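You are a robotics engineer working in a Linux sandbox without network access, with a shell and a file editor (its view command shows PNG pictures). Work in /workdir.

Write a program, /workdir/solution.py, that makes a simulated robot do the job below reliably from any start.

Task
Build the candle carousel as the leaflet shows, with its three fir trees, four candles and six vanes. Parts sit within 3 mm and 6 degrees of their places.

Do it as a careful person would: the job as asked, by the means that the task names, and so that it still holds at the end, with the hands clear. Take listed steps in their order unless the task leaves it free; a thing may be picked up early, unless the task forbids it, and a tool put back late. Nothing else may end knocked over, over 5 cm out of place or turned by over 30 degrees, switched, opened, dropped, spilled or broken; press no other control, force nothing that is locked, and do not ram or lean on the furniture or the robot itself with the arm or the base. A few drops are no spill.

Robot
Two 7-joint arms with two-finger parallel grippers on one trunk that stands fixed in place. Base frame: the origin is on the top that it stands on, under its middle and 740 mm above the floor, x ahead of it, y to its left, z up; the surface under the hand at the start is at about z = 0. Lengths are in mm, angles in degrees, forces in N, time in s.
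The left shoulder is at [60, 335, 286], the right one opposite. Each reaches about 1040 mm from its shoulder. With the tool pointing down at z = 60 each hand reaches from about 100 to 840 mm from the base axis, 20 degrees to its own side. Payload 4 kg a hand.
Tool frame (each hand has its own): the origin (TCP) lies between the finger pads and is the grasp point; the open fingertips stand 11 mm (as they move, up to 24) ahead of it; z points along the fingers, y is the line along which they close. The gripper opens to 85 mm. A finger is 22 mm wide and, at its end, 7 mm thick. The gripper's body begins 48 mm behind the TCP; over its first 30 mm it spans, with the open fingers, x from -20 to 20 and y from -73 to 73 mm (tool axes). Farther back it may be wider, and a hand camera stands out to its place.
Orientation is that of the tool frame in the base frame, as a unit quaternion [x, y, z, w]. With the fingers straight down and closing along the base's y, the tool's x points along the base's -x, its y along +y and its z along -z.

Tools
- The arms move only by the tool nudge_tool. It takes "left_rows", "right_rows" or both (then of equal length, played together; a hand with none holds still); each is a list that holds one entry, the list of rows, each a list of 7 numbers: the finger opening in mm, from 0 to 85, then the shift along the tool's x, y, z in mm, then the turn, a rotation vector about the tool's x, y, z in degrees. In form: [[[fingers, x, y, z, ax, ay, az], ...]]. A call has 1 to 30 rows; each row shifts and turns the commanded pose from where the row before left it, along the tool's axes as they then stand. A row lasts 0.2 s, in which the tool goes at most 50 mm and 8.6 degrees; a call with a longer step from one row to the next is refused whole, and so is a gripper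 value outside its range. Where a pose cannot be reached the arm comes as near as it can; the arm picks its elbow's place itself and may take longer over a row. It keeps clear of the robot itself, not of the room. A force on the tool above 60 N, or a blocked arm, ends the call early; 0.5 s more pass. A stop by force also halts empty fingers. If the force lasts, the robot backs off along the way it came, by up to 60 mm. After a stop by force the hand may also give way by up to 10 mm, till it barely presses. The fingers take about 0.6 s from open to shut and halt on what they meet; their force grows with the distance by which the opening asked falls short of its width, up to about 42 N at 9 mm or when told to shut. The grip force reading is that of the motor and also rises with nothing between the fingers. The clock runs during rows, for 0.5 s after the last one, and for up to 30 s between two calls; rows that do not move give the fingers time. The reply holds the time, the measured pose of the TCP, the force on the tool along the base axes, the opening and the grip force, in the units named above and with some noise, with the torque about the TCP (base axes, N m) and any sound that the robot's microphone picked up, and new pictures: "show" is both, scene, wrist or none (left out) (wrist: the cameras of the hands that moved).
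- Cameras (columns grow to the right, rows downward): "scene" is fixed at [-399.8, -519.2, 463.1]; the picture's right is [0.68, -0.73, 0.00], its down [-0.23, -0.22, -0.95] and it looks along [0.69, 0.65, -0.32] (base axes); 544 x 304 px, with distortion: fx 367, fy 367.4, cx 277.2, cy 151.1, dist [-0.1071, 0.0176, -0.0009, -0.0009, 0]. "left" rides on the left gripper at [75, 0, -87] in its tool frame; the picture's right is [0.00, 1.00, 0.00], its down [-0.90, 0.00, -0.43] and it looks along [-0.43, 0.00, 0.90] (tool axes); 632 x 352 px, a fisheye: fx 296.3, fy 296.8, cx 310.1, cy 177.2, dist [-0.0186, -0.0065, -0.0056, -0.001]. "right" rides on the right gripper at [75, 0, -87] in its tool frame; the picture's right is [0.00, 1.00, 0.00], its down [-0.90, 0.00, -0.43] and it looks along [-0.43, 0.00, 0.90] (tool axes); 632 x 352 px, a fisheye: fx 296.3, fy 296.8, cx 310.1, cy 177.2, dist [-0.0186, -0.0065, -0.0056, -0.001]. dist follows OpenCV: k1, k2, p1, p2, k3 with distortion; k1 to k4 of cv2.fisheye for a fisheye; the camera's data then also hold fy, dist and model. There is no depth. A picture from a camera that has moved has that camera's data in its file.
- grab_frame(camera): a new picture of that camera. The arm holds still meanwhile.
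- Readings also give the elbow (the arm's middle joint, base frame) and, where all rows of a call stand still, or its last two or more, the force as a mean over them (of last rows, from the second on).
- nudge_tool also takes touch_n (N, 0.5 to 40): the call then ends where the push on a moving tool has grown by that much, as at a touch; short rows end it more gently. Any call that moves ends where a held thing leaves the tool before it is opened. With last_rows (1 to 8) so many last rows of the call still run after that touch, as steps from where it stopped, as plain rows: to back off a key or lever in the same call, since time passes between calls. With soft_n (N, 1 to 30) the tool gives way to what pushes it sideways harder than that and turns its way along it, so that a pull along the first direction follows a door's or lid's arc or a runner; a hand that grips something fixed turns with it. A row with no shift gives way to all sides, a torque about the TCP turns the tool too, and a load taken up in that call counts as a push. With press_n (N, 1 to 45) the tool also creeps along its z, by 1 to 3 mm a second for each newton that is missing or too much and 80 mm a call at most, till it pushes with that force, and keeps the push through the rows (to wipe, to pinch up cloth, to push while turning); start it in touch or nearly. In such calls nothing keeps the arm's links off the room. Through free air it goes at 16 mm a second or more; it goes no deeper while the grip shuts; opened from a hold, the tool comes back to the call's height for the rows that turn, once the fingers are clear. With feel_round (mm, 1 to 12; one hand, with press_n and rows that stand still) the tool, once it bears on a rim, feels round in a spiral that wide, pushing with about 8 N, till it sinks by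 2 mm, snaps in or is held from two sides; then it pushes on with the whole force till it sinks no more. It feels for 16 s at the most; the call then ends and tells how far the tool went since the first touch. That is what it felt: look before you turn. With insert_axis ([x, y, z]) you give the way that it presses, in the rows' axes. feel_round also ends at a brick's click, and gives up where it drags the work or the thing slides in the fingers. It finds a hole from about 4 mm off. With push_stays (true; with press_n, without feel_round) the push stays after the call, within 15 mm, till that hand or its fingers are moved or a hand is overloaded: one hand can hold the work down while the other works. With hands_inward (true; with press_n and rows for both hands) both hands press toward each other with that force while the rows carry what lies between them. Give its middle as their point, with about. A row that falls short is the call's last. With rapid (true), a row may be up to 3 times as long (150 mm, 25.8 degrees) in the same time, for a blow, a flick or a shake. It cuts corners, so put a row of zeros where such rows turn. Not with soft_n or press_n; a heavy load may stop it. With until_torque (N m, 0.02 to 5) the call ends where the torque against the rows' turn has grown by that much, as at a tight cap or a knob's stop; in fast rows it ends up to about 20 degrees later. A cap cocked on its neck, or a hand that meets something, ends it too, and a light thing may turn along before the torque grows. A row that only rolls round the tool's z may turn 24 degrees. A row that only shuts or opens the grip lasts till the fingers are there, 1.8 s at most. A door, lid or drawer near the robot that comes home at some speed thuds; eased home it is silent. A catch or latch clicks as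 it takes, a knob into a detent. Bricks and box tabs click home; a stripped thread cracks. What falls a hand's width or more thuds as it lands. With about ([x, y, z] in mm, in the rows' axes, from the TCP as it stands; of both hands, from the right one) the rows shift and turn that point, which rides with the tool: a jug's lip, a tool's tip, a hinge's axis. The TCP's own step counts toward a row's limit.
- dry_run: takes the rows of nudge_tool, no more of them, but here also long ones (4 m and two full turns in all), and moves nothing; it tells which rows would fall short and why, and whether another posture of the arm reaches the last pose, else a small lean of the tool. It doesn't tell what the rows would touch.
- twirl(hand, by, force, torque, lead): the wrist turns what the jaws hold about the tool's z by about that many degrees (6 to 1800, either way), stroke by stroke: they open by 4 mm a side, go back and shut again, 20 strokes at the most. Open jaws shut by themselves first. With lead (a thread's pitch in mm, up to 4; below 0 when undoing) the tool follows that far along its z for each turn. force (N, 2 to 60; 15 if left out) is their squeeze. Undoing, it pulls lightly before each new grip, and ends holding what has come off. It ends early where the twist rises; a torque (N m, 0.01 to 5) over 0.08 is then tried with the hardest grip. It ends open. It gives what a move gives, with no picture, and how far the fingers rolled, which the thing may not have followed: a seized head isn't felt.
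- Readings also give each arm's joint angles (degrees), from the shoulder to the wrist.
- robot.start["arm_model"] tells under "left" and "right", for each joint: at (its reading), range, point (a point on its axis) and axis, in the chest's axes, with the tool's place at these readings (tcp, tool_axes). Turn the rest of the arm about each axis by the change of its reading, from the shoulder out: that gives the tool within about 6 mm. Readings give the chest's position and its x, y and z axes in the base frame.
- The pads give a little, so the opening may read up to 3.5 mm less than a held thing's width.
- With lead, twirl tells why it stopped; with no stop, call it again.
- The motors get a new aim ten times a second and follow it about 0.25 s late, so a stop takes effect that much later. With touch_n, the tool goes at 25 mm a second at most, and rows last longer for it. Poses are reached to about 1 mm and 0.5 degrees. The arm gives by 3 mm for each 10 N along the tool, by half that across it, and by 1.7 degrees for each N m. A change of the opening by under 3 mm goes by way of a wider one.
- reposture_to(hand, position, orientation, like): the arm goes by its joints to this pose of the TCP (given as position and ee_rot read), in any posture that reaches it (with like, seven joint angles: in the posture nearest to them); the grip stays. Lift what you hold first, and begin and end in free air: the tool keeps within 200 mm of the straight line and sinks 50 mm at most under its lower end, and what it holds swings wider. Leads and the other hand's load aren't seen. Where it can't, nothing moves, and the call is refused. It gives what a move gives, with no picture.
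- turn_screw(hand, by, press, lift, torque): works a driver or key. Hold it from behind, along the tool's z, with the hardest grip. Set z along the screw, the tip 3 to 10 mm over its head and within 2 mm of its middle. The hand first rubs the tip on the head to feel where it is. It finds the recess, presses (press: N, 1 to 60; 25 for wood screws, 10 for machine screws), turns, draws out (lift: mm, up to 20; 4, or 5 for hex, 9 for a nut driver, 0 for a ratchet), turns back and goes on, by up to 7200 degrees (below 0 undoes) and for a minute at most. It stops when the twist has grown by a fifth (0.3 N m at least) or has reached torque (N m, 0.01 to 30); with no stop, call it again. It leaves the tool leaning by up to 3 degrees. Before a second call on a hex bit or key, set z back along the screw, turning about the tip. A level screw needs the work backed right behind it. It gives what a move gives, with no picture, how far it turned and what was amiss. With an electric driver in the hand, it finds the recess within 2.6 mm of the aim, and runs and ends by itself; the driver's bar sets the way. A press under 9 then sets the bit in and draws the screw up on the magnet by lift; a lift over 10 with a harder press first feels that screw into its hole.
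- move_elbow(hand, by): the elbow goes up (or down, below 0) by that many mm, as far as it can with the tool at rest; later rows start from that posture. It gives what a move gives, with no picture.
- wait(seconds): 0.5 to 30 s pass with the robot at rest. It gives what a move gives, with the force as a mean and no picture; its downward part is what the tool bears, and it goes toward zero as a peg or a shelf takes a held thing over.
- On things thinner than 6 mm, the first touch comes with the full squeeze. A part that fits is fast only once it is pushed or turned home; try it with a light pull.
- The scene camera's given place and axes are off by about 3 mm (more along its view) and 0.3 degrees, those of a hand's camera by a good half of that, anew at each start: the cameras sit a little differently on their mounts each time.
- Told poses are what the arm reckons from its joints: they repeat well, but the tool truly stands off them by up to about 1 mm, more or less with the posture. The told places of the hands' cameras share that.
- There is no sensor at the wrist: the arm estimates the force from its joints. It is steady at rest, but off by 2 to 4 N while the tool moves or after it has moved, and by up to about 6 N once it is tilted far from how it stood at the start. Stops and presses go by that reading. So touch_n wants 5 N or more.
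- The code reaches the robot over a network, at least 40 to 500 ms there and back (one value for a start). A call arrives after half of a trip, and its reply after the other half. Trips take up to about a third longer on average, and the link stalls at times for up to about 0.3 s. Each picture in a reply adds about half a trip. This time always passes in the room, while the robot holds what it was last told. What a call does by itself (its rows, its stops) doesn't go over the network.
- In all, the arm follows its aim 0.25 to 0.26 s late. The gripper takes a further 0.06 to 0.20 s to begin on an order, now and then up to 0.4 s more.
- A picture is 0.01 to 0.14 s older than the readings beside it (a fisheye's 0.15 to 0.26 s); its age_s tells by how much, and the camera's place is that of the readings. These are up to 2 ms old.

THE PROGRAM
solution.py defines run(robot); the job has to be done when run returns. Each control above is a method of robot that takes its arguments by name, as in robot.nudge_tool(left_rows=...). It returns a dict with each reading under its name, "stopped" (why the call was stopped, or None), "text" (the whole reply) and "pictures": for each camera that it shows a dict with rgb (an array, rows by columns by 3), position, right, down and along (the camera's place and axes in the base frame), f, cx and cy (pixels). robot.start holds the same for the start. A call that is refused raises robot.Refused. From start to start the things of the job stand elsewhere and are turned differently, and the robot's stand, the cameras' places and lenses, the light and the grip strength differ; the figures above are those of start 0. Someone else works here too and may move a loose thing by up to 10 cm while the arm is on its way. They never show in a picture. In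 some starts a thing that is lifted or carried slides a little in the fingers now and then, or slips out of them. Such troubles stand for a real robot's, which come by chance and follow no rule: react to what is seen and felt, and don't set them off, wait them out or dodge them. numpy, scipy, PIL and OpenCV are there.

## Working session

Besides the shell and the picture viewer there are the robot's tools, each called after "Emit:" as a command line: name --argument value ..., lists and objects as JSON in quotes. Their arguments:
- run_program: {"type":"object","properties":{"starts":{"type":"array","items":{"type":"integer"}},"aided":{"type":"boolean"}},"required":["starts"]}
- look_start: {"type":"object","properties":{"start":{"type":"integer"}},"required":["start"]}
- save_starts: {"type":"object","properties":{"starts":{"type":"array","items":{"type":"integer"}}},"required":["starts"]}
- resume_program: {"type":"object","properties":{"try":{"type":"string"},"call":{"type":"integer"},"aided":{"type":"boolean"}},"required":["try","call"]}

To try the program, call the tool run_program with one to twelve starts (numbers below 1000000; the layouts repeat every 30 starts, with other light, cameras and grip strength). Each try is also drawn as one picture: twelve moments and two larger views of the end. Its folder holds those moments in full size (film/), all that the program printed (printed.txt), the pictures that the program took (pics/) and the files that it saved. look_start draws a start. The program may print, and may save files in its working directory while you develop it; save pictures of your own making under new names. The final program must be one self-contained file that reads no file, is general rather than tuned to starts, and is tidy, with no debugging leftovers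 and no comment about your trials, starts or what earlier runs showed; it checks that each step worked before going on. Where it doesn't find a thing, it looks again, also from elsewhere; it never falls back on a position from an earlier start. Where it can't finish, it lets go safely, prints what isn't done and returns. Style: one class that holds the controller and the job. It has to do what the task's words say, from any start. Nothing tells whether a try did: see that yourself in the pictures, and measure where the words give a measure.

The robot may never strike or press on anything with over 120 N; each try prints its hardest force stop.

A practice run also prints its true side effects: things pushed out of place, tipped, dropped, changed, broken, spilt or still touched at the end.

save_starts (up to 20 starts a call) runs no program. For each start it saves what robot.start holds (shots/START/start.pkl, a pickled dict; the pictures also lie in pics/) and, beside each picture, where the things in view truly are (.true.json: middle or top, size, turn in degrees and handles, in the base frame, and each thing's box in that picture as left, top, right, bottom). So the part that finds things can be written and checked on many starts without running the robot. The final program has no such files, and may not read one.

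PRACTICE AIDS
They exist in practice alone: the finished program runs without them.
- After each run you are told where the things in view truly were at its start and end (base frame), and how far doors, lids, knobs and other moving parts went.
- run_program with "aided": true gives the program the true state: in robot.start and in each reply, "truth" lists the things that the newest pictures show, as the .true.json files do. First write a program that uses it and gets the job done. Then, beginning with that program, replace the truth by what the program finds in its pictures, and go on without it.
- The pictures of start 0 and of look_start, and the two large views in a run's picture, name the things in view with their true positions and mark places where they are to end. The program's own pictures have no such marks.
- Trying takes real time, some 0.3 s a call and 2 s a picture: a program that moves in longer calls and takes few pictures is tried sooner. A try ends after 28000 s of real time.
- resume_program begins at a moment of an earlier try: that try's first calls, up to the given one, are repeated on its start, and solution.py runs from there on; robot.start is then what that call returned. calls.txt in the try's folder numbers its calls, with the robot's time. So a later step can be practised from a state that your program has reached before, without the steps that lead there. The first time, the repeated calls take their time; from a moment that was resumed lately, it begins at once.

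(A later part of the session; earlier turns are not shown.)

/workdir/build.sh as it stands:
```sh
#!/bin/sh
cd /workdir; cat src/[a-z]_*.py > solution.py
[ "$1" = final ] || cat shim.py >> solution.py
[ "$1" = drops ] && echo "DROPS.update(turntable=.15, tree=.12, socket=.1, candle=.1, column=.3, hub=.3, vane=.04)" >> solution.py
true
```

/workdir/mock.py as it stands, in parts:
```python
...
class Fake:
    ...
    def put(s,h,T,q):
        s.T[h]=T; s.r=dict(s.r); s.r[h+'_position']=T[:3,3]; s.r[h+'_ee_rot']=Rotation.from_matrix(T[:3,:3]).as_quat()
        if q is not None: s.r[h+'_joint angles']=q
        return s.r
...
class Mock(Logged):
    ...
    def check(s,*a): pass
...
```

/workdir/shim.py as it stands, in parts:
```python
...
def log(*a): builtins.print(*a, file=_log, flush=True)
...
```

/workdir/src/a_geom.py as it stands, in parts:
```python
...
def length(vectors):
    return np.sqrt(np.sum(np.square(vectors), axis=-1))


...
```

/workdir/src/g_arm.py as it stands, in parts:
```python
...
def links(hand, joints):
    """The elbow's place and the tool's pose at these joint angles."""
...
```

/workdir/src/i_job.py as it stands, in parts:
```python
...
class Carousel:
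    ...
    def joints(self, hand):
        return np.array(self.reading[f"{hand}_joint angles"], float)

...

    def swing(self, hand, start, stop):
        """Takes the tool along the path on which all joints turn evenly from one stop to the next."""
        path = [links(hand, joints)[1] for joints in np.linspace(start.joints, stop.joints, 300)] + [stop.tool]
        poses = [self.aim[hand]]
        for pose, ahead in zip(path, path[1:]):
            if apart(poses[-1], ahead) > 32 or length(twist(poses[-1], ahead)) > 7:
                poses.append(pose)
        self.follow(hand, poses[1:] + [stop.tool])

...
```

```bash
cd /workdir; cat src/h_steps.py src/g_arm.py src/f_room.py src/b_parts.py
```

```text
# ---------------------------------------------------------------- grips and steps
# A grip's pose is that of the tool in the part's frame. With some grips the part can be put in its place;
# the others only serve to pick it up and to pass it on.

TILTS = (0, 20, -20, 36, -36, 50, -50)
SIDEWAYS, FROM_BELOW = (90, -90), (180, 150, -150)


def grip(pose, width, cost, places, play=18, skew=np.eye(4)):
    """The skew is by how much the hand comes in askew; the part turns to suit the pads as they shut."""
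    return Record(pose=pose, width=width, opening=min(width + play, 85), cost=cost, places=places, skew=skew)


def across(height, width, depth, tilts=TILTS, best=0, corner=0):
    """Grips that meet a round part's axis at this height, so far ahead of the TCP and toward the pads' lower corner.

    With a tilt below 0 the camera is on the low side.
    """
    return [grip(shift(z=height) @ DOWNWARD @ turn("y", tilt) @ shift(corner * np.sign(tilt), 0, -depth), width,
                 abs(tilt - best) / 12, abs(tilt) < 60) for tilt in tilts]


def by_edge(pose, width):
    """Grips on a flat piece whose edge points along the pose's x."""
    return [grip(pose @ turn("y", -90) @ turn("z", side), width, 1, False, 22) for side in (90, -90)]


def by_flats(pose, width, costs, places=False, play=14, skew=0):
    """Grips down the pose's z on its two y faces, with the pads' lower corner. Each side for the camera has a cost."""
    return [grip(pose @ turn("z", side) @ DOWNWARD @ turn("y", tilt) @ shift(7 * np.sign(tilt), 0, -20.5), width,
                 cost + abs(tilt) / 12, places, play, pose @ turn("x", skew) @ inverse(pose))
            for side, cost in zip((180, 0), costs) for tilt in TILTS]


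def vane_grips():
    grips = by_flats(shift(12, 0, 21.5), 12, (0, 2), places=True)
    for roll, skew in product((0, 90, 180, 270), (0, 25, -25)):
        bar = shift(21, 0, 21.5) @ turn("x", roll)
        grips += by_flats(bar, 12, (3, 3), roll == 0, 11, skew) if skew else by_flats(bar, 12, (0.5, 0.8)) * (roll != 0)
    for roll in (90, 270):
        grips += by_flats(turn("x", roll) @ turn("z", 90), 8, (3, 3))
    for angle in (0, 45, -45, 90, -90):
        grips += by_edge(BLADE @ shift(84) @ turn("z", angle) @ shift(16), 3)
    return grips


def step(kind, parent, seats, depth, hover, lift, grips):
    """The seats are in the parent's frame, and so deep below their mouths. The part is aimed from hover above that."""
    grips = [grip for grip in grips if all(clearance(carry_balls(grip.pose, hand_balls(grip.opening)), solid) > 0.5
                                           for solid in kind.model.solids)]
    return Record(kind=kind, parent=parent, seats=seats, depth=depth, hover=hover, lift=lift, grips=grips,
                  spins=[0] if kind.symmetry == 360 else range(0, 360, 30))


def aiming_way(step, grip):
    """The way from the seat, in the part's axes, to where the camera sees the mouth past the held part."""
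    camera = Record(eye=carry(grip.pose, MOUNT[:3, 3]))
    for aside in range(0, 50, 8):
        way = UP * (step.depth + step.hover) - aside * unit(camera.eye * (1, 1, 0))
        if not hidden(camera, spokes(8) * min(step.hover / 4, 11) + UP * step.depth - way, step.kind.model, np.eye(4), 1).any():
            break
    return way


STEPS = [
    step(TURNTABLE, BASE, [shift(z=32.5)], 191.5, 90, 110,
         across(28, 28, 14, (-36, -44, 40, 0), -36) + by_edge(shift(60, 0, 6), 12)),
    step(TREE, TURNTABLE, [hole @ shift(z=-8) for hole in TURNTABLE_HOLES], 8, 50, 90,
         across(38, 26, 16) + across(3, 19, 18, SIDEWAYS + (120, -120))),
    step(SOCKET, BASE, [hole @ shift(z=-12) for hole in BASE_HOLES], 12, 50, 70,
         across(25, 30, 16, corner=3) + across(6, 19, 19, SIDEWAYS + FROM_BELOW)),
    step(CANDLE, SOCKET, [shift(z=8.5)], 21.5, 50, 80,
         across(56, 14, 14) + across(16, 14, 19, SIDEWAYS)),
    step(COLUMN, BASE, [shift(z=66.5)], 157.5, 60, 80,
         across(104, 32, 18) + across(55, 22, 14, (50, -50) + SIDEWAYS)),
    step(HUB, BASE, [shift(z=176.5)], 47.5, 90, 90,
         across(35, 22, 14) + by_edge(shift(40, 0, 11), 22)),
    step(VANE, HUB, [hole @ shift(z=-15.5) for hole in HUB_HOLES], 15.5, 25, 70, vane_grips()),
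]


# ---------------------------------------------------------------- the arms

SIDES = {"left": 1, "right": -1}
OTHER_HAND = {"left": "right", "right": "left"}
UPPER_ARM, FOREARM, HAND_LENGTH = 420.8, 314.4, 309.5
JOINT_MIDDLES = np.array([0, 0, 0, 77, 0, 0, 0])
JOINT_LEVERS = np.array([10, 10, 8, 9, 6, 6, 3.5])
PARKED = np.array([0, -15, 0, 70, 0, 62, 0])
JOINT_SPANS = np.array([170, 122, 170, 67, 170, 114, 170])


def shoulder(hand):
    return np.array([60, 330 * SIDES[hand], 286])


def posture(hand, tool, swing):
    """The joint angles that reach the pose with the third joint at this angle, or None."""
    side = SIDES[hand]
    wrist = tool[:3, 3] - HAND_LENGTH * tool[:3, 2] - shoulder(hand)
    cosine = (wrist @ wrist - UPPER_ARM ** 2 - FOREARM ** 2) / (2 * UPPER_ARM * FOREARM)
    if abs(cosine) > 1:
        return None
    bend = np.degrees(np.arccos(cosine))
    ahead, aside, along = carry(shift(z=UPPER_ARM) @ turn("z", side * swing) @ turn("y", bend), UP * FOREARM)
    if length(wrist[:2]) < abs(aside) + 40:
        return None
    out = np.sqrt(wrist[0] ** 2 + wrist[1] ** 2 - aside ** 2)
    bearing, lean = heading(wrist) - heading((out, aside)), heading((wrist[2], out)) - heading((along, ahead))
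    forearm = turn("z", bearing) @ turn("y", lean) @ turn("z", side * swing) @ turn("y", bend)
    rest = forearm[:3, :3].T @ tool[:3, :3]
    joints = np.array([-side * bearing, lean, swing, bend, side * heading(rest[:, 2]), between(rest[2], UP),
                       side * heading((rest[2, 0], -rest[2, 1]))])
    return joints if joint_room(joints) > 0 and joints[5] > 12 else None


def joint_room(joints):
    return (JOINT_SPANS - np.abs(joints - JOINT_MIDDLES)).min()


def links(hand, joints):
    """The elbow's place and the tool's pose at these joint angles."""
    side = SIDES[hand]
    elbow = shift(*shoulder(hand)) @ turn("z", -side * joints[0]) @ turn("y", joints[1]) @ shift(z=UPPER_ARM)
    wrist = elbow @ turn("z", side * joints[2]) @ turn("y", joints[3]) @ shift(z=FOREARM)
    return elbow[:3, 3], (wrist @ turn("z", side * joints[4]) @ turn("y", joints[5])
                          @ turn("z", side * joints[6] + 180) @ shift(z=HAND_LENGTH))


def arm_balls(hand, joints):
    """Balls that cover the arm from above the shoulder to the wrist."""
    elbow, tool = links(hand, joints)
    upper, fore = np.linspace(shoulder(hand), elbow, 11)[5:], np.linspace(elbow, carry(tool, -HAND_LENGTH * UP), 8)
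    return np.vstack([as_balls(upper, 60), as_balls(fore[1:], 58), as_balls([elbow], 76)])


@lru_cache(None)
def hand_balls(gap):
    """Balls that cover the gripper, its camera and the last link, in the tool frame."""
    tip, (inner, outer, crank) = finger(gap)
    half = gap / 2
    pad = [(x, half + 4, tip - 4, 4) for x in (-7, 0, 7)]
    pad += [(x, half + 6, tip - back, 6) for x in (-5, 5) for back in (11, 19, 27, 35)]
    levers = [(x, y, z, 8) for y, z in np.linspace(inner, (13, -77), 5)[:3] for x in (-12, 0, 12)]
    levers += [(x, y, z, 9) for y, z in [(inner + outer) / 2, *np.linspace(outer, crank, 3)] for x in (-5, 5)]
    side = np.array(pad + levers + [(0, 20, -68, 20), (56, 24, -154, 28)])
    middle = [(0, 0, -68, 20), (0, 0, -105, 38), (-42, 0, -92, 18), (-42, 0, -112, 18), (82, 0, -99, 22),
              (55, 0, -120, 12), *((0, 0, -back, 45) for back in range(150, 271, 30))]
    return np.vstack([side, side * (1, -1, 1, 1), middle])


def swept(balls, way, step=15):
    """The balls at places along a straight way, closer together at its beginning."""
    shares = np.linspace(0, 1, int(length(way) / step) + 2) ** 1.5
    return np.vstack([balls + (*way * share, 0) for share in shares])


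def gap_between(first, second):
    return (cdist(first[:, :3], second[:, :3]) - first[:, 3:] - second[:, 3]).min()


# ---------------------------------------------------------------- the room

WORKPLACE = 1085
ROBOT_FEET = [block((-130, 75), (-52, 52), (0, 115)), block((-300, 20), (-25, 25), (0, 800)),
              *(prism(spokes(16)[:, :2] * radius, low, high, shift(60, y))
                for y in (-330, 330) for radius, low, high in ((50, 0, 240), (78, 225, 345)))]


def surroundings(back, side):
    """The table, the walls at its corner, the window's sill and frame, and the kit of the next workplace."""
    far = 2000
    return [block(*extent, spacing=far) for extent in (
        ((-far, far), (-far, far), (-far, 0)),
        ((back, far), (-far, far), (0, far)), ((-far, far), (side, far), (0, far)),
        ((-far, back - 300), (side - 95, far), (200, 260)), ((-far, back - 340), (side - 42, far), (250, far)),
        ((back - 620, back - 185), (-far, side - WORKPLACE), (0, 140)))]


def warmer_beyond(views, places, direction):
    """From 0 to 1 for each place: how clearly the grey table gives way to something warmer there. Unseen is nan."""
    probes = places[..., None, :] + np.array([-12, -8, -4, 4, 8, 12])[:, None] * direction
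    total, weights = 0, 0
    for view in views:
        pixels = project(view, probes)
        warmth = sample(view.warmth, pixels)
        weight = sample(view.usable, pixels, False).min(-1) / length(places - view.eye) ** 4
        total = total + weight * np.tanh((warmth[..., 3:].mean(-1) - warmth[..., :3].mean(-1)) / 0.07)
        weights = weights + weight
    return total / np.where(weights > 0, weights, np.nan)


def find_wall(views, axis, across, along):
    """Where the foot of the wall runs that bounds this axis; None if the views show no such wall."""
    offsets = np.arange(*across, 3.0)
    places = offsets[:, None, None] * np.eye(3)[axis] + np.arange(*along, 10.0)[:, None] * np.eye(3)[1 - axis]
    steps = warmer_beyond(views, places, np.eye(3)[axis])
    merits = np.nansum(steps, 1) / (np.isfinite(steps).sum(1) + 10)
    return offsets[merits.argmax()] - 4 if merits.max() > 0.45 else None


def find_leaflets(views, back, side):
    """The leaflets that stand along the back wall."""
    xs, ys = np.arange(back - 320, back - 100, 3.0), np.arange(side - 1800, side, 6.0)
    places = xs[:, None, None] * np.eye(3)[0] + ys[:, None] * np.eye(3)[1]
    merits = ndimage.uniform_filter1d(np.nan_to_num(warmer_beyond(views, places, np.eye(3)[0])), 70, mode="constant")
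    leaflets = []
    while merits.max() > 0.5:
        row, column = np.unravel_index(merits.argmax(), merits.shape)
        pose, merit = fit(views, LEAFLET.model, shift(xs[row], ys[column]), (3, 15, 0, 0, 0, 1), reaches=(10, 8, 6, 4))
        leaflets.append(new_thing(LEAFLET, pose, merit))
        merits[:, np.abs(ys - ys[column]) < 400] = 0
    return leaflets


# ---------------------------------------------------------------- the kit
# A part's origin is the middle of the end that goes in first; its z points up when it is in place.

TABLE, GREEN, RED, BRASS, PALE, DARK, OTHER = range(7)
BLADE = shift(z=21.5) @ turn("x", 35.5)
BLADE_EDGE = [(38, 6.6), (93, 20), (98, 17), (104, 5)]
BASE_HOLES = [shift(*spoke * 92 + UP * 28) for spoke in spokes(4, 45)]
TURNTABLE_HOLES = [shift(*spoke * 43 + UP * 12) for spoke in spokes(3)]
HUB_HOLES = [turn("z", angle) @ shift(28, 0, 22) for angle in range(0, 360, 60)]
VANE_STANDS = [turn("z", angle) @ shift(24, y, 30) for angle in (-90, 90) for y in (-68, 0, 68)]

SHAPES = {
    "base": shape(turned((115, 3), (115, 28), sides=64) + turned((16, 28), (16, 32.5))
                  + turned((2.8, 32.5), (2.8, 221.5), (1.2, 224), sides=16),
                  [round_hole(hole, 10.5) for hole in BASE_HOLES]),
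    "turntable": shape(turned((62, 0), (62, 12), sides=64) + turned((14, 12), (14, 34)),
                       [round_hole(hole, 10.5) for hole in TURNTABLE_HOLES] + [round_hole(shift(z=34), 3.2)]),
    "tree": shape(turned((9.7, 0), (9.7, 16), (16, 16), (16, 24), (11.5, 32), (13, 32), (13, 40), (8.8, 51),
                         (8.8, 60), (1, 69))),
    "socket": shape(turned((9.7, 0), (9.7, 20), (15, 20), (15, 30)), [round_hole(shift(z=30), 8.7)]),
    "candle": shape(turned((6.9, 0), (6.9, 65), (6.3, 67.1), (4.4, 68.8), (0.8, 70), sides=24)),
    "column": shape(turned((15.8, 0), (15.8, 9), (9.4, 9), (9.4, 30), (10.8, 50), (10.8, 60), (9.4, 80), (9.4, 101),
                           (15.8, 101), (15.8, 110)), [round_hole(shift(z=110), 5.3)]),
    "hub": shape(turned((38.8, 0), (38.8, 22), sides=64) + turned((11, 22), (11, 40), (9, 42)),
                 [square_hole(hole, 8.3) for hole in HUB_HOLES] + [round_hole(shift(z=42), 3.3)]),
    "vane": shape([block((-4, 4), (-4, 4), (0, 15.5)), block((-6, 38), (-6, 6), (15.5, 27.5)),
                   prism([(x, -y) for x, y in BLADE_EDGE] + BLADE_EDGE[::-1], -1.5, 1.5, BLADE)]),
    "candle rack": shape([block((-98, 98), (-22, 22), (0, 26), spacing=5)]),
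    "vane rack": shape([block((-88, 88), (-38, 38), (0, 30), spacing=5)],
                       [square_hole(hole, 9) for hole in VANE_STANDS]),
    "leaflet": shape([prism([(0, 0), (182, 0), (148, 265)], -210, 210, turn("x", 90), spacing=12)]),
}


def kind(name, count, colour, symmetry, usual, fallen=()):
    """The ways to rest, as delivered and after a fall, are given as (roll, pitch, height of the lowest point)."""
    model = SHAPES[name]

    def resting(roll, pitch, height):
        pose = turn("y", pitch) @ turn("x", roll)
        return shift(z=height - carry(pose, model.cloud)[:, 2].min()) @ pose

    return Record(name=name, model=model, count=count, colour=colour, symmetry=symmetry,
                  usual=[resting(*way) for way in usual], fallen=[resting(*way) for way in fallen])


STANDING = (0, 0, 0)
LEAFLET = kind("leaflet", 1, OTHER, 360, [STANDING])
BASE = kind("base", 1, DARK, 90, [(0, 0, 3)])
VANE_RACK = kind("vane rack", 1, DARK, 180, [STANDING])
CANDLE_RACK = kind("candle rack", 1, PALE, 180, [STANDING])
TURNTABLE = kind("turntable", 1, PALE, 120, [STANDING], [(0, 18, 0), (0, 155, 0), (0, 180, 0)])
HUB = kind("hub", 1, DARK, 60, [STANDING], [(0, 25, 0), (0, 90, 0), (0, 146, 0)])
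COLUMN = kind("column", 1, RED, 0, [STANDING], [(0, 90, 0)])
CANDLE = kind("candle", 4, RED, 0, [(0, 0, 8)], [STANDING, (0, 90, 0), (0, 65, 0)])
TREE = kind("tree", 3, GREEN, 0, [STANDING], [(0, 101, 0)])
SOCKET = kind("socket", 4, BRASS, 0, [STANDING], [(0, 75, 0), (0, 180, 0)])
VANE = kind("vane", 6, PALE, 360, [(-82, -5.1, 0), (0, 3, 15)],
            [(162.3, 0, 0), (124.2, 0, 0), (-48, 7.4, 0), (-40.4, 9.7, 0), (0, -90, 0)])
KINDS = [BASE, VANE_RACK, CANDLE_RACK, TURNTABLE, HUB, COLUMN, CANDLE, TREE, SOCKET, VANE]
```

```bash
cd /workdir; sed -n 1,72p /tmp/mock21/log.txt | cut -c1-230; echo; cat shim.py; cat mock.py | head -150; cat mockall.sh
```

```text
offsets {'left': array([-0., -0., -0.]), 'right': array([-0., -0., -0.])}
  c1 1s l gl  [468.7 274.5 400. ] err [0. 0. 0.] F [0. 0. 0.] gap 85.0  !!arm -5
  c2 3s r gl  [ 443.9 -121.5  400. ] err [-0.  0.  0.] F [0. 0. 0.] gap 85.0  
  c3 9s r gl  [ 484.4 -330.   732.3] err [ 0. -0.  0.] F [0. 0. 0.] gap 85.0  
  c4 16s l gl  [403.6 303.6 403.5] err [ 0. -0.  0.] F [0. 0. 0.] gap 85.0  
  c5 19s l gl  [370. 330. 420.] err [ 0. -0.  0.] F [0. 0. 0.] gap 85.0  
  c6 21s l gl  [370. 505. 420.] err [ 0. -0.  0.] F [0. 0. 0.] gap 85.0  
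  c7 23s l gl  [370. 160. 420.] err [ 0. -0.  0.] F [0. 0. 0.] gap 85.0  
  c8 27s l gl  [484.4 330.  732.3] err [ 0. -0.  0.] F [0. 0. 0.] gap 85.0  
  c9 31s r gl  [370. -10. 420.] err [0. 0. 0.] F [0. 0. 0.] gap 85.0  
  c10 33s r gl  [ 370. -180.  420.] err [0. 0. 0.] F [0. 0. 0.] gap 85.0  
  c11 35s r gl  [ 370. -350.  420.] err [0. 0. 0.] F [0. 0. 0.] gap 85.0  
walls 696 695
 found leaflet 1.00 [494.  97.   0.] [0. 0. 0.]
 found leaflet 1.00 [ 494. -778.    0.] [0. 0. 0.]
 found base 1.00 [348.6  81.2  -0.6] [ 8.9  0.1 -0.1]
 found vane rack 1.00 [289.6 384.4  -1. ] [-0.   0.  -0.2]
 found candle rack 1.00 [ 196.7 -167.6    0.4] [-78.6   0.   -0.3]
 found turntable 1.00 [ 398.1 -149.7    0.6] [28.8 -0.1  0.4]
 found hub 1.00 [441.8 280.2   0. ] [20.9 -0.1 -0.1]
 found column 1.00 [149.  311.5  -1. ] [-0.   0.2  0. ]
 found candle 1.00 [182.7 -93.8   8. ] [-0. -0. -0.]
 found candle 1.00 [ 193.  -142.6    8.3] [ 0. -0.  0.]
 found candle 1.00 [ 202.5 -192.1    7.9] [0.  0.  0.1]
 found candle 1.00 [ 212.3 -240.8    7.8] [-0. -0.  0.]
 found tree 1.00 [ 540.8 -193.1   -0.1] [ 0.  -0.1 -0.1]
 found tree 1.00 [ 435.6 -315.4    0.3] [-0.  -0.1 -0.2]
 found tree 1.00 [ 277.  -110.7    0.2] [ 0.  0. -0.]
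 found socket 1.00 [ 288.5 -260.7    0.5] [-0. -0. -0.]
 found socket 1.00 [ 315.1 -352.2    0.1] [ 0.  -0.1 -0. ]
 found socket 1.00 [103.5  38.   -0.3] [-0.  0. -0.]
 found socket 1.00 [ 497.4 -300.7   -0.1] [-0.  -0.1 -0. ]
 found vane 1.00 [264.5 559.3   3.5] [106.1  -5.  -82.1]
 found vane 1.00 [162.6 204.9   4. ] [-127.9   -5.   -82.1]
 found vane 1.00 [641.2 431.3   3.1] [124.7  -5.1 -82.1]
 found vane 1.00 [248.7 263.1   3.1] [ -7.1  -5.  -82. ]
 found vane 1.00 [363.2 507.    2.7] [-34.2  -5.1 -81.8]
 found vane 1.00 [ 95.8 413.3   2.8] [ 16.   -5.1 -81.9]
PICK turntable [ 398.1 -149.7    0.6] right grip 0 [ 402.4 -142.9   40. ] [  59.    35.7 -179.7] cost 0.3 cpu 0.7
  c12 36s r gl  [ 370. -350.  420.] err [0. 0. 0.] F [0. 0. 0.] gap 46.0  
  c13 39s r gl  [ 402.4 -142.9  150. ] err [0. 0. 0.] F [0. 0. 0.] gap 46.0  
  c14 40s r gl  [ 402.4 -142.9  150. ] err [ 0.  0. -0.] F [0. 0. 0.] gap 46.0  
  c15 46s r gl {'touch_n': 9} [ 402.4 -142.9   40. ] err [ 0.  0. -0.] F [0. 0. 0.] gap 46.0  
  c16 47s r gl  [ 402.4 -142.9   40. ] err [ 0.  0. -0.] F [0. 0. 0.] gap 28  
  c17 49s r gl  [ 402.4 -142.9  150. ] err [ 0.  0. -0.] F [0. 0. 0.] gap 28  
PUT turntable right [350.   73.2  72.7] [-81.2  35.9 179.9] cost 1.4
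  c18 54s r gl  [292.1  -7.5 354.2] err [ 0.  0. -0.] F [0. 0. 0.] gap 28  
  c19 55s r gl  [350.5  73.7 354.2] err [ 0.  0. -0.] F [0. 0. 0.] gap 28  
  c20 62s r gl  [350.3  73.5 234.6] err [-0.  0. -0.] F [0. 0. 0.] gap 28  
  c21 69s r gl  [350.1  73.3 115.1] err [-0.  0. -0.] F [0. 0. 0.] gap 28  
  c22 71s r gl  [350.   73.2  71.2] err [-0.  0. -0.] F [0. 0. 0.] gap 28  
  c23 73s r gl  [350.   73.2  71.2] err [-0.  0. -0.] F [0. 0. 0.] gap 38.0  
  c24 74s r gl  [350.   73.2 101.2] err [-0.  0. -0.] F [0. 0. 0.] gap 38.0  
  c25 77s r gl  [350.   73.2 322.7] err [-0.  0. -0.] F [0. 0. 0.] gap 38.0  
PICK tree [ 277.  -110.7    0.2] right grip 2 [ 281.7 -113.5   53.3] [-30.  20. 180.] cost 0.2 cpu 2.3
  c26 79s r gl  [ 281.7 -113.5  143.3] err [-0.  0. -0.] F [0. 0. 0.] gap 38.0  
  c27 81s r gl  [ 281.7 -113.5  143.3] err [-0.  0. -0.] F [0. 0. 0.] gap 44.0  
  c28 81s r gl  [ 281.7 -113.5  143.3] err [-0.  0. -0.] F [0. 0. 0.] gap 44.0  
  c29 86s r gl {'touch_n': 9} [ 281.7 -113.5   53.3] err [-0.  0. -0.] F [0. 0. 0.] gap 44.0  
  c30 87s r gl  [ 281.7 -113.5   53.3] err [-0.  0. -0.] F [0. 0. 0.] gap 26  
  c31 89s r gl  [ 281.7 -113.5  143.3] err [-0.  0. -0.] F [0. 0. 0.] gap 26  
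PUT tree right [331.4  36.1  90.5] [-111.1   19.9  179.9] cost 0.6
  c32 92s r gl  [331.5  36.2 148.5] err [-0.  0. -0.] F [0. 0. 0.] gap 26  
  c33 96s r gl  [331.4  36.1  89. ] err [-0.  0. -0.] F [0. 0. 0.] gap 26  
  c34 97s r gl  [331.4  36.1  89. ] err [-0.  0. -0.] F [0. 0. 0.] gap 36.0  
  c35 98s r gl  [331.4  36.1 119. ] err [-0.  0. -0.] F [0. 0. 0.] gap 36.0  
  c36 99s r gl  [331.4  36.1 157. ] err [-0.  0. -0.] F [0. 0. 0.] gap 36.0  
PICK tree [ 540.8 -193.1   -0.1] right grip 2 [ 537.9 -188.2   52.9] [120.   20.2 180. ] cost 0.7 cpu 2.1
 noroute right [ 25.2  32.3 -32.4 122.1  45.9  14.7 155.2] [28.9 34.9  0.  94.1 25.4 53.4 75.4] [(12, 9), (14, 19), (17, 18), (26, -9)] arm 251 goal 275
 noroute right [ 25.2  32.3 -32.4 122.1  45.9  14.7 155.2] [28.9 34.9  0.  94.1 25.4 53.4 75.4] [(12, 9), (14, 19), (17, 18), (26, -9)] arm 251 goal 275
 noroute right [ 25.2  32.3 -32.4 122.1  45.9  14.7 155.2] [  0 -15   0  70   0  62   0] [(14, 19), (26, -9)] arm 242 goal 408
!! Setback: there is no free way for the right hand



# ======== development shim
import pickle, time, builtins, traceback
np.set_printoptions(suppress=True, linewidth=200, precision=1)
DROPS = {}
_log = open('log.txt', 'w')
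def log(*a): builtins.print(*a, file=_log, flush=True)
def print(*a): log('!!', *a)
def P(T): return '%s %s' % (T[:3, 3], Rotation.from_matrix(T[:3, :3]).as_euler('ZYX', degrees=True))
class Logged(Carousel):
    calls = 0; depth = 0
    def __init__(s, robot):
        s.shots = open('views.pkl', 'wb'); s.t0 = time.time(); s.rng = np.random.default_rng(int(robot.start['pictures']['left']['rgb'].sum())); super().__init__(robot); log('offsets', s.offsets)
    def command(s, hand, goal, control, **a):
        s.calls += 1
        try: return super().command(hand, goal, control, **a)
        except s.robot.Refused as x: log('!! refused', x, s.joints(hand), np.array(a.get('like', 0)), s.joints(OTHER_HAND[hand])); raise
        finally:
            r = s.reading
            if 'show' not in a: log('  c%d %.0fs' % (s.calls, r['clock']), hand[0], 'rep' if 'like' in a else 'gl', {k: v for k, v in a.items() if k.endswith('_n')} or '', goal[:3, 3], 'err', (s.tool(hand) - goal)[:3, 3], 'F', np.array(r[hand + '_force']), 'gap', s.gap(hand), (r['stopped'] or '')[:14] + (r['stopped'] or '')[30:62], ('!!arm %.0f' % m) if (m := s.clearances(arm_balls(hand, s.joints(hand))).min()) < 15 else '')
    def look(s, hand):
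        v = super().look(hand); v.call = s.calls
        d = {k: x for k, x in vars(v).items() if k not in ('image', 'colours', 'warmth', 'usable')}
        d.update(hand=hand, png=cv2.imencode('.png', np.dstack([v.image.astype(np.uint8), v.usable]))[1], things=[(t.kind.name, t.pose, t.seat is not None) for t in s.things], truth=s.reading.get('truth'), walls=(s.back, s.side), gap=s.gap(hand), held={h: x and (x.thing.kind.name, x.pose) for h, x in s.held.items()})
        pickle.dump(d, s.shots); s.shots.flush(); log('  c%d look' % s.calls, hand[0]); return v
    def locate(s, t, views, *a, **k):
        p = t.pose
        try: return super().locate(t, views, *a, **k)
        finally: log(' locate', t.kind.name, 'merit %.2f' % t.merit, P(t.pose), 'd', (t.pose - p)[:3, 3], twist(p, t.pose))
    def measure_grip(s, h, *a, **k):
        H = s.held[h]; p = inverse(H.pose)
        try: return super().measure_grip(h, *a, **k)
        finally: q = inverse(H.pose); log(' grip', H.thing.kind.name, 'merit %.2f' % H.thing.merit, 'at', q[:3, 3], 'd', (q - p)[:3, 3], p[:3, :3] @ twist(p, q))
    def survey(s):
        super().survey(); log('walls', s.back, s.side)
        for t in s.things: log(' found', t.kind.name, '%.2f' % t.merit, P(t.pose))
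    def choose_pick(s, step, t):
        t0 = time.process_time(); r = super().choose_pick(step, t)
        if not r: return log('!! nopick', t.kind.name, P(t.pose))
        g, st = r; log('PICK', t.kind.name, t.pose[:3, 3], st.hand, 'grip', [x is g for x in step.grips].index(True), P(st.tool), 'cost %.1f' % st.cost, 'cpu %.1f' % (time.process_time() - t0)); return r
    def put_in(s, step, st): log('PUT', step.kind.name, st.hand, P(st.tool), 'cost %.1f' % st.cost); return super().put_in(step, st)
    def route(s, h, g):
        r = super().route(h, g)
        if r is None:
            B = np.vstack([s.body(h, q) for q in np.linspace(s.joints(h), g.joints, 30)]); c = s.clearances(B); o = s.body(OTHER_HAND[h], s.joints(OTHER_HAND[h]))
            log(' noroute', h, s.joints(h), g.joints, [(i, round(c[i])) for i in np.flatnonzero(c < 20).tolist()], 'arm %.0f goal %.0f' % (gap_between(B, o), gap_between(s.body(h, g.joints), o)))
        return r
    def follow(s, h, poses, **o):
        if DROPS and s.held[h] and len(poses) > 3 and not o and s.rng.random() < DROPS.get(s.held[h].thing.kind.name, 0):
            n = s.held[h].thing.kind.name; DROPS[n] *= .3; super().follow(h, poses[:s.rng.integers(1, len(poses))]); log('DROP', n, P(s.held[h].thing.pose)); s.fingers(h, s.held[h].width + 10); s.fingers(h, 0)
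        return super().follow(h, poses, **o)
    def lay_down(s, *a): log('LAYDOWN'); return super().lay_down(*a)
    def seek(s):
        t = s.lost[0]; log('SEEK', t.kind.name, P(t.pose)); t0 = time.process_time(); super().seek(); t = s.things[-1]; log('SEEK got %.2f' % t.merit, P(t.pose), 'seated' * bool(t.seat), 'cpu %.0f' % (time.process_time() - t0))
    def inspect(s):
        log('INSPECT'); super().inspect(); T = [t for t in s.things if t.seat]; D = [t.pose[2, 3] - (t.seat.parent.pose @ t.seat.pose)[2, 3] for t in T]
        log('!! inspected: least %.2f %s, highest %.1f %s' % (*min((t.merit, t.kind.name) for t in T), max(D), T[np.argmax(D)].kind.name), 'vanes', np.array([t.pose[2, 3] for t in s.all_of(VANE)]))
    def set_down(s, *a, **k): log('SETDOWN'); return super().set_down(*a, **k)
    def meeting(s, *a):
        t0 = time.process_time(); r = super().meeting(*a); log('MEET', a[0], r and [P(x.tool) for x in r], 'cpu %.1f' % (time.process_time() - t0)); return r
    def lower_into(s, h, *a):
        c = s.calls; n = s.held[h].thing.kind.name; super().lower_into(h, *a); r = s.tool(h)[2, 3] - a[0][2, 3]; log(' LOWERED', n, 'height', r and round(r, 1), 'calls', s.calls - c, 'off', (s.tool(h) - a[0])[:3, 3] @ np.array([np.cross(a[0][:3, 1], UP), a[0][:3, 1]]).T); return r
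def run(robot):
    c = Logged(robot)
    try: c.build()
    except BaseException: log('!!', traceback.format_exc()); raise
    finally: log('END %.0f s sim, %.0f s real, %d calls' % (c.reading['clock'], time.time() - c.t0, c.calls))
import sys,os,glob
src=open('/workdir/solution.py').read(); os.makedirs('/tmp/mock%s'%sys.argv[1],exist_ok=True); os.chdir('/tmp/mock%s'%sys.argv[1]); exec(src)
class Fake:
    class Refused(Exception): pass
    def __init__(s,n): s.start=pickle.load(open(f'/workdir/shots/{n}/start.pkl','rb')); s.r=dict(s.start); s.T={h:frame(Rotation.from_quat(s.r[h+'_ee_rot']).as_matrix(),s.r[h+'_position']) for h in SIDES}
    def put(s,h,T,q):
        s.T[h]=T; s.r=dict(s.r); s.r[h+'_position']=T[:3,3]; s.r[h+'_ee_rot']=Rotation.from_matrix(T[:3,:3]).as_quat()
        if q is not None: s.r[h+'_joint angles']=q
        return s.r
    def reposture_to(s,hand,position,orientation,like):
        s.r['clock']+=1+abs(np.subtract(like,s.r[hand+'_joint angles'])).max()/20
        return s.put(hand,frame(Rotation.from_quat(orientation).as_matrix(),position),like)
    def nudge_tool(s,**a):
        h='left' if 'left_rows' in a else 'right';T=s.T[h]
        for r in a[h+'_rows'][0]: T=T@frame(Rotation.from_rotvec(r[4:],degrees=True).as_matrix(),r[1:4]); s.r['clock']+=.2
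        s.r['clock']+=.7; s.r[h+'_finger_gap']=r[0] or s.width[h]
        return s.put(h,T,posture(h,T,s.r[h+'_joint angles'][2]) if s.r[h+'_joint angles'][1]>-40 else None)
class Mock(Logged):
    pass
    def look(s,h):
        assert s.calls<600
        return Record(tool=s.tool(h))
    def locate(s,*a,**k): return True
    def check(s,*a): pass
    def measure_grip(s,*a,**k): pass
    def take(s,h,t,g,*a): s.robot.width[h]=g.width; return super().take(h,t,g,*a)
    def lower_into(s,h,goal,*a): s.glide(h,goal,4)
n=sys.argv[1]; F=pickle.load(open(glob.glob(f'/workdir/runs/007_start{n}/found.pkl')[0],'rb'))
base=F[0][1]; W={0:743,10:545,12:542,16:845,18:1046,21:695,24:548,26:1142,29:695,5:944,8:542,9:692}[int(n)]; B=696 if n in('21','29') else 750
def find_wall(v,axis,across,along): return B if axis==0 else (W if W<across[1] else None)
def find_leaflets(v,b,s): return [new_thing(LEAFLET,shift(b-202,s-y),1) for y in(598,1473)]
def search(v,k,*a):
    L=[new_thing(k,p,1) for m,p in F if m==k.name and p[1,3]>W-1085]
    return L+[new_thing(k,shift(180+50*KINDS.index(k)%150 if 0 else (330 if k is SOCKET else 400),W-1030)@k.usual[0],1) for _ in range(k.count-len(L))]
def fit(v,m,pose,*a,**k): return pose,1
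r=Fake(n); r.width={}; c=Mock(r)
try: c.build()
except Exception: log('!!',traceback.format_exc())
log('END %.0f s sim, %.0f s real, %d calls' % (c.reading['clock'], time.time() - c.t0, c.calls))
export OMP_NUM_THREADS=1 OPENBLAS_NUM_THREADS=1; cd /workdir
echo 0 5 8 9 10 12 16 18 21 24 26 29 | xargs -n1 -P2 python3 mock.py
for n in 0 5 8 9 10 12 16 18 21 24 26 29; do echo "== $n: put $(grep -c ^PUT /tmp/mock$n/log.txt) setdown $(grep -c ^SETD /tmp/mock$n/log.txt) meet $(grep -c ^MEET /tmp/mock$n/log.txt) $(tail -1 /tmp/mock$n/log.txt)"; grep '^!!' /tmp/mock$n/log.txt | uniq -c; done
```

```bash
cd /workdir; python3 - <<'E'
s=open('mock.py').read()
s=s.replace("    def check(s,*a): pass\n","    def check(s,*a): pass\n    def swing(s,h,a,b): super().swing(h,a,b); s.reading=s.robot.put(h,s.robot.T[h],b.joints)\n")
open('mock.py','w').write(s)
s=open('shim.py').read()
if 'def swing' not in s:
    s=s.replace("    def lay_down(s, *a)","""    def swing(s, h, a, b):
        try: return super().swing(h, a, b)
        finally:
            e = length(links(h, s.joints(h))[0] - links(h, b.joints)[0])
            if e > 60 or np.abs(s.joints(h) - b.joints).max() > 45: log('  drift %.0f' % e, s.joints(h), b.joints)
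    def lay_down(s, *a)""")
open('shim.py','w').write(s)
E
./build.sh; export OMP_NUM_THREADS=1 OPENBLAS_NUM_THREADS=1; echo 21 8 | xargs -n1 -P2 python3 mock.py; for n in 21 8; do tail -1 /tmp/mock$n/log.txt; grep '^!!' /tmp/mock$n/log.txt | uniq -c; done; cat st.py
```

```text
END 902 s sim, 82 s real, 390 calls
      1 !! Traceback (most recent call last):
END 905 s sim, 109 s real, 399 calls
      1 !! Traceback (most recent call last):
import re,sys,glob,numpy as np
def A(s): return np.array(s.split(),float)
for d in sorted(sum([glob.glob('runs/%s*/log.txt'%a.replace(':','_start')) for a in sys.argv[1:] if a[0]!='-'],[])):
    print('==',d.split('/')[1]);c=0;last='';n=0;hops=[];ref=0;seen={};meet=0;sd=0
    for l in open(d):
        m=re.match(r'  c(\d+)',l)
        if m: c=m.group(1)
        if re.search('passed its|blocked|!!arm',l): print(l.rstrip()[:170])
        m=re.match(r' (grip|locate) (.*) merit (\S+) .* d \[(.*?)\] \[(.*?)\]',l)
        if m and (np.linalg.norm(A(m[4]))>(3.5 if m[1]=='grip' else 6) or np.linalg.norm(A(m[5])*(1,1,m[2]=='vane' or m[1]!='grip'))>5 or float(m[3])<.45): print(' ',c,m[1],m[2],m[3],A(m[4]),A(m[5]))
        m=re.match(r' LOWERED (\S+) height (\S+) calls (\d+)',l)
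        if m:
            n+=1
            if abs(float(m[2].replace('None','0')))>2.5 or int(m[3])>7: hops.append('%s@%s:%s/%s'%(m[1],c,m[2],m[3]))
        m=re.match(r' found (\D+) (\S+)',l)
        if m and float(m[2])<.35 and m[1]!='leaflet': print(l.rstrip())
        if l.startswith('!! refused it found'): ref+=1
        elif l.startswith('SEEK') and ' got ' not in l: pass
        elif l.startswith('!!') and seen.setdefault(l,[]).append(1) is None and len(seen[l])>3: pass
        elif l.startswith('!!') or l.startswith('SEEK') or l.startswith('LAY') or l.startswith('DROP'): print(' ',c,l.rstrip()[:170])
        meet+=l.startswith('MEET');sd+=l.startswith('SETD')
        if l.startswith('END'): print(' ',l.strip(),'| in',n,'meet',meet,'setd',sd,'ref',ref,*hops)
```

```bash
cd /workdir; tail -22 /tmp/mock21/log.txt | cut -c1-200; grep -c ^PUT /tmp/mock21/log.txt /tmp/mock8/log.txt
```

```text
  c382 878s r gl  [ 484.4 -330.   732.3] err [-0.  0. -0.] F [0. 0. 0.] gap 19.0  
  c383 884s l gl  [441.8  50.1 307.1] err [-0.  0. -0.] F [0. 0. 0.] gap 22.0  
  c384 888s l gl  [458.6  41.2 310. ] err [-0.  0. -0.] F [0. 0. 0.] gap 22.0  
  c385 889s l gl  [458.6  41.2 310. ] err [-0.  0. -0.] F [0. 0. 0.] gap 85.0  
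  c386 890s l gl  [348.6 151.2 310. ] err [-0.  0. -0.] F [0. 0. 0.] gap 85.0  
  c387 892s l gl  [238.6  41.2 310. ] err [ 0.  0. -0.] F [0. 0. 0.] gap 85.0  
  c388 897s l gl  [484.4 330.  732.3] err [-0.  0. -0.] F [0. 0. 0.] gap 85.0  
  c389 901s r gl  [348.6 -68.8 310. ] err [-0.  0.  0.] F [0. 0. 0.] gap 19.0  
  c390 902s r gl  [348.6 -68.8 310. ] err [-0.  0.  0.] F [0. 0. 0.] gap 85.0  
!! Traceback (most recent call last):
  File "/workdir/mock.py", line 38, in <module>
    try: c.build()
         ~~~~~~~^^
  File "<string>", line 1543, in build
  File "<string>", line 1531, in try_to
  File "<string>", line 1526, in advance
  File "<string>", line 1618, in inspect
  File "<string>", line 1223, in inspect
  File "<string>", line 540, in colours_shown
AttributeError: 'types.SimpleNamespace' object has no attribute 'colours'

END 902 s sim, 82 s real, 390 calls
/tmp/mock21/log.txt:20
/tmp/mock8/log.txt:20
```

```bash
cd /workdir; sed -i 's/^    def check(s,\*a): pass/    def check(s,*a): pass\n    def inspect(s): s.inspected=True/' mock.py
```

```text
(no output)
```

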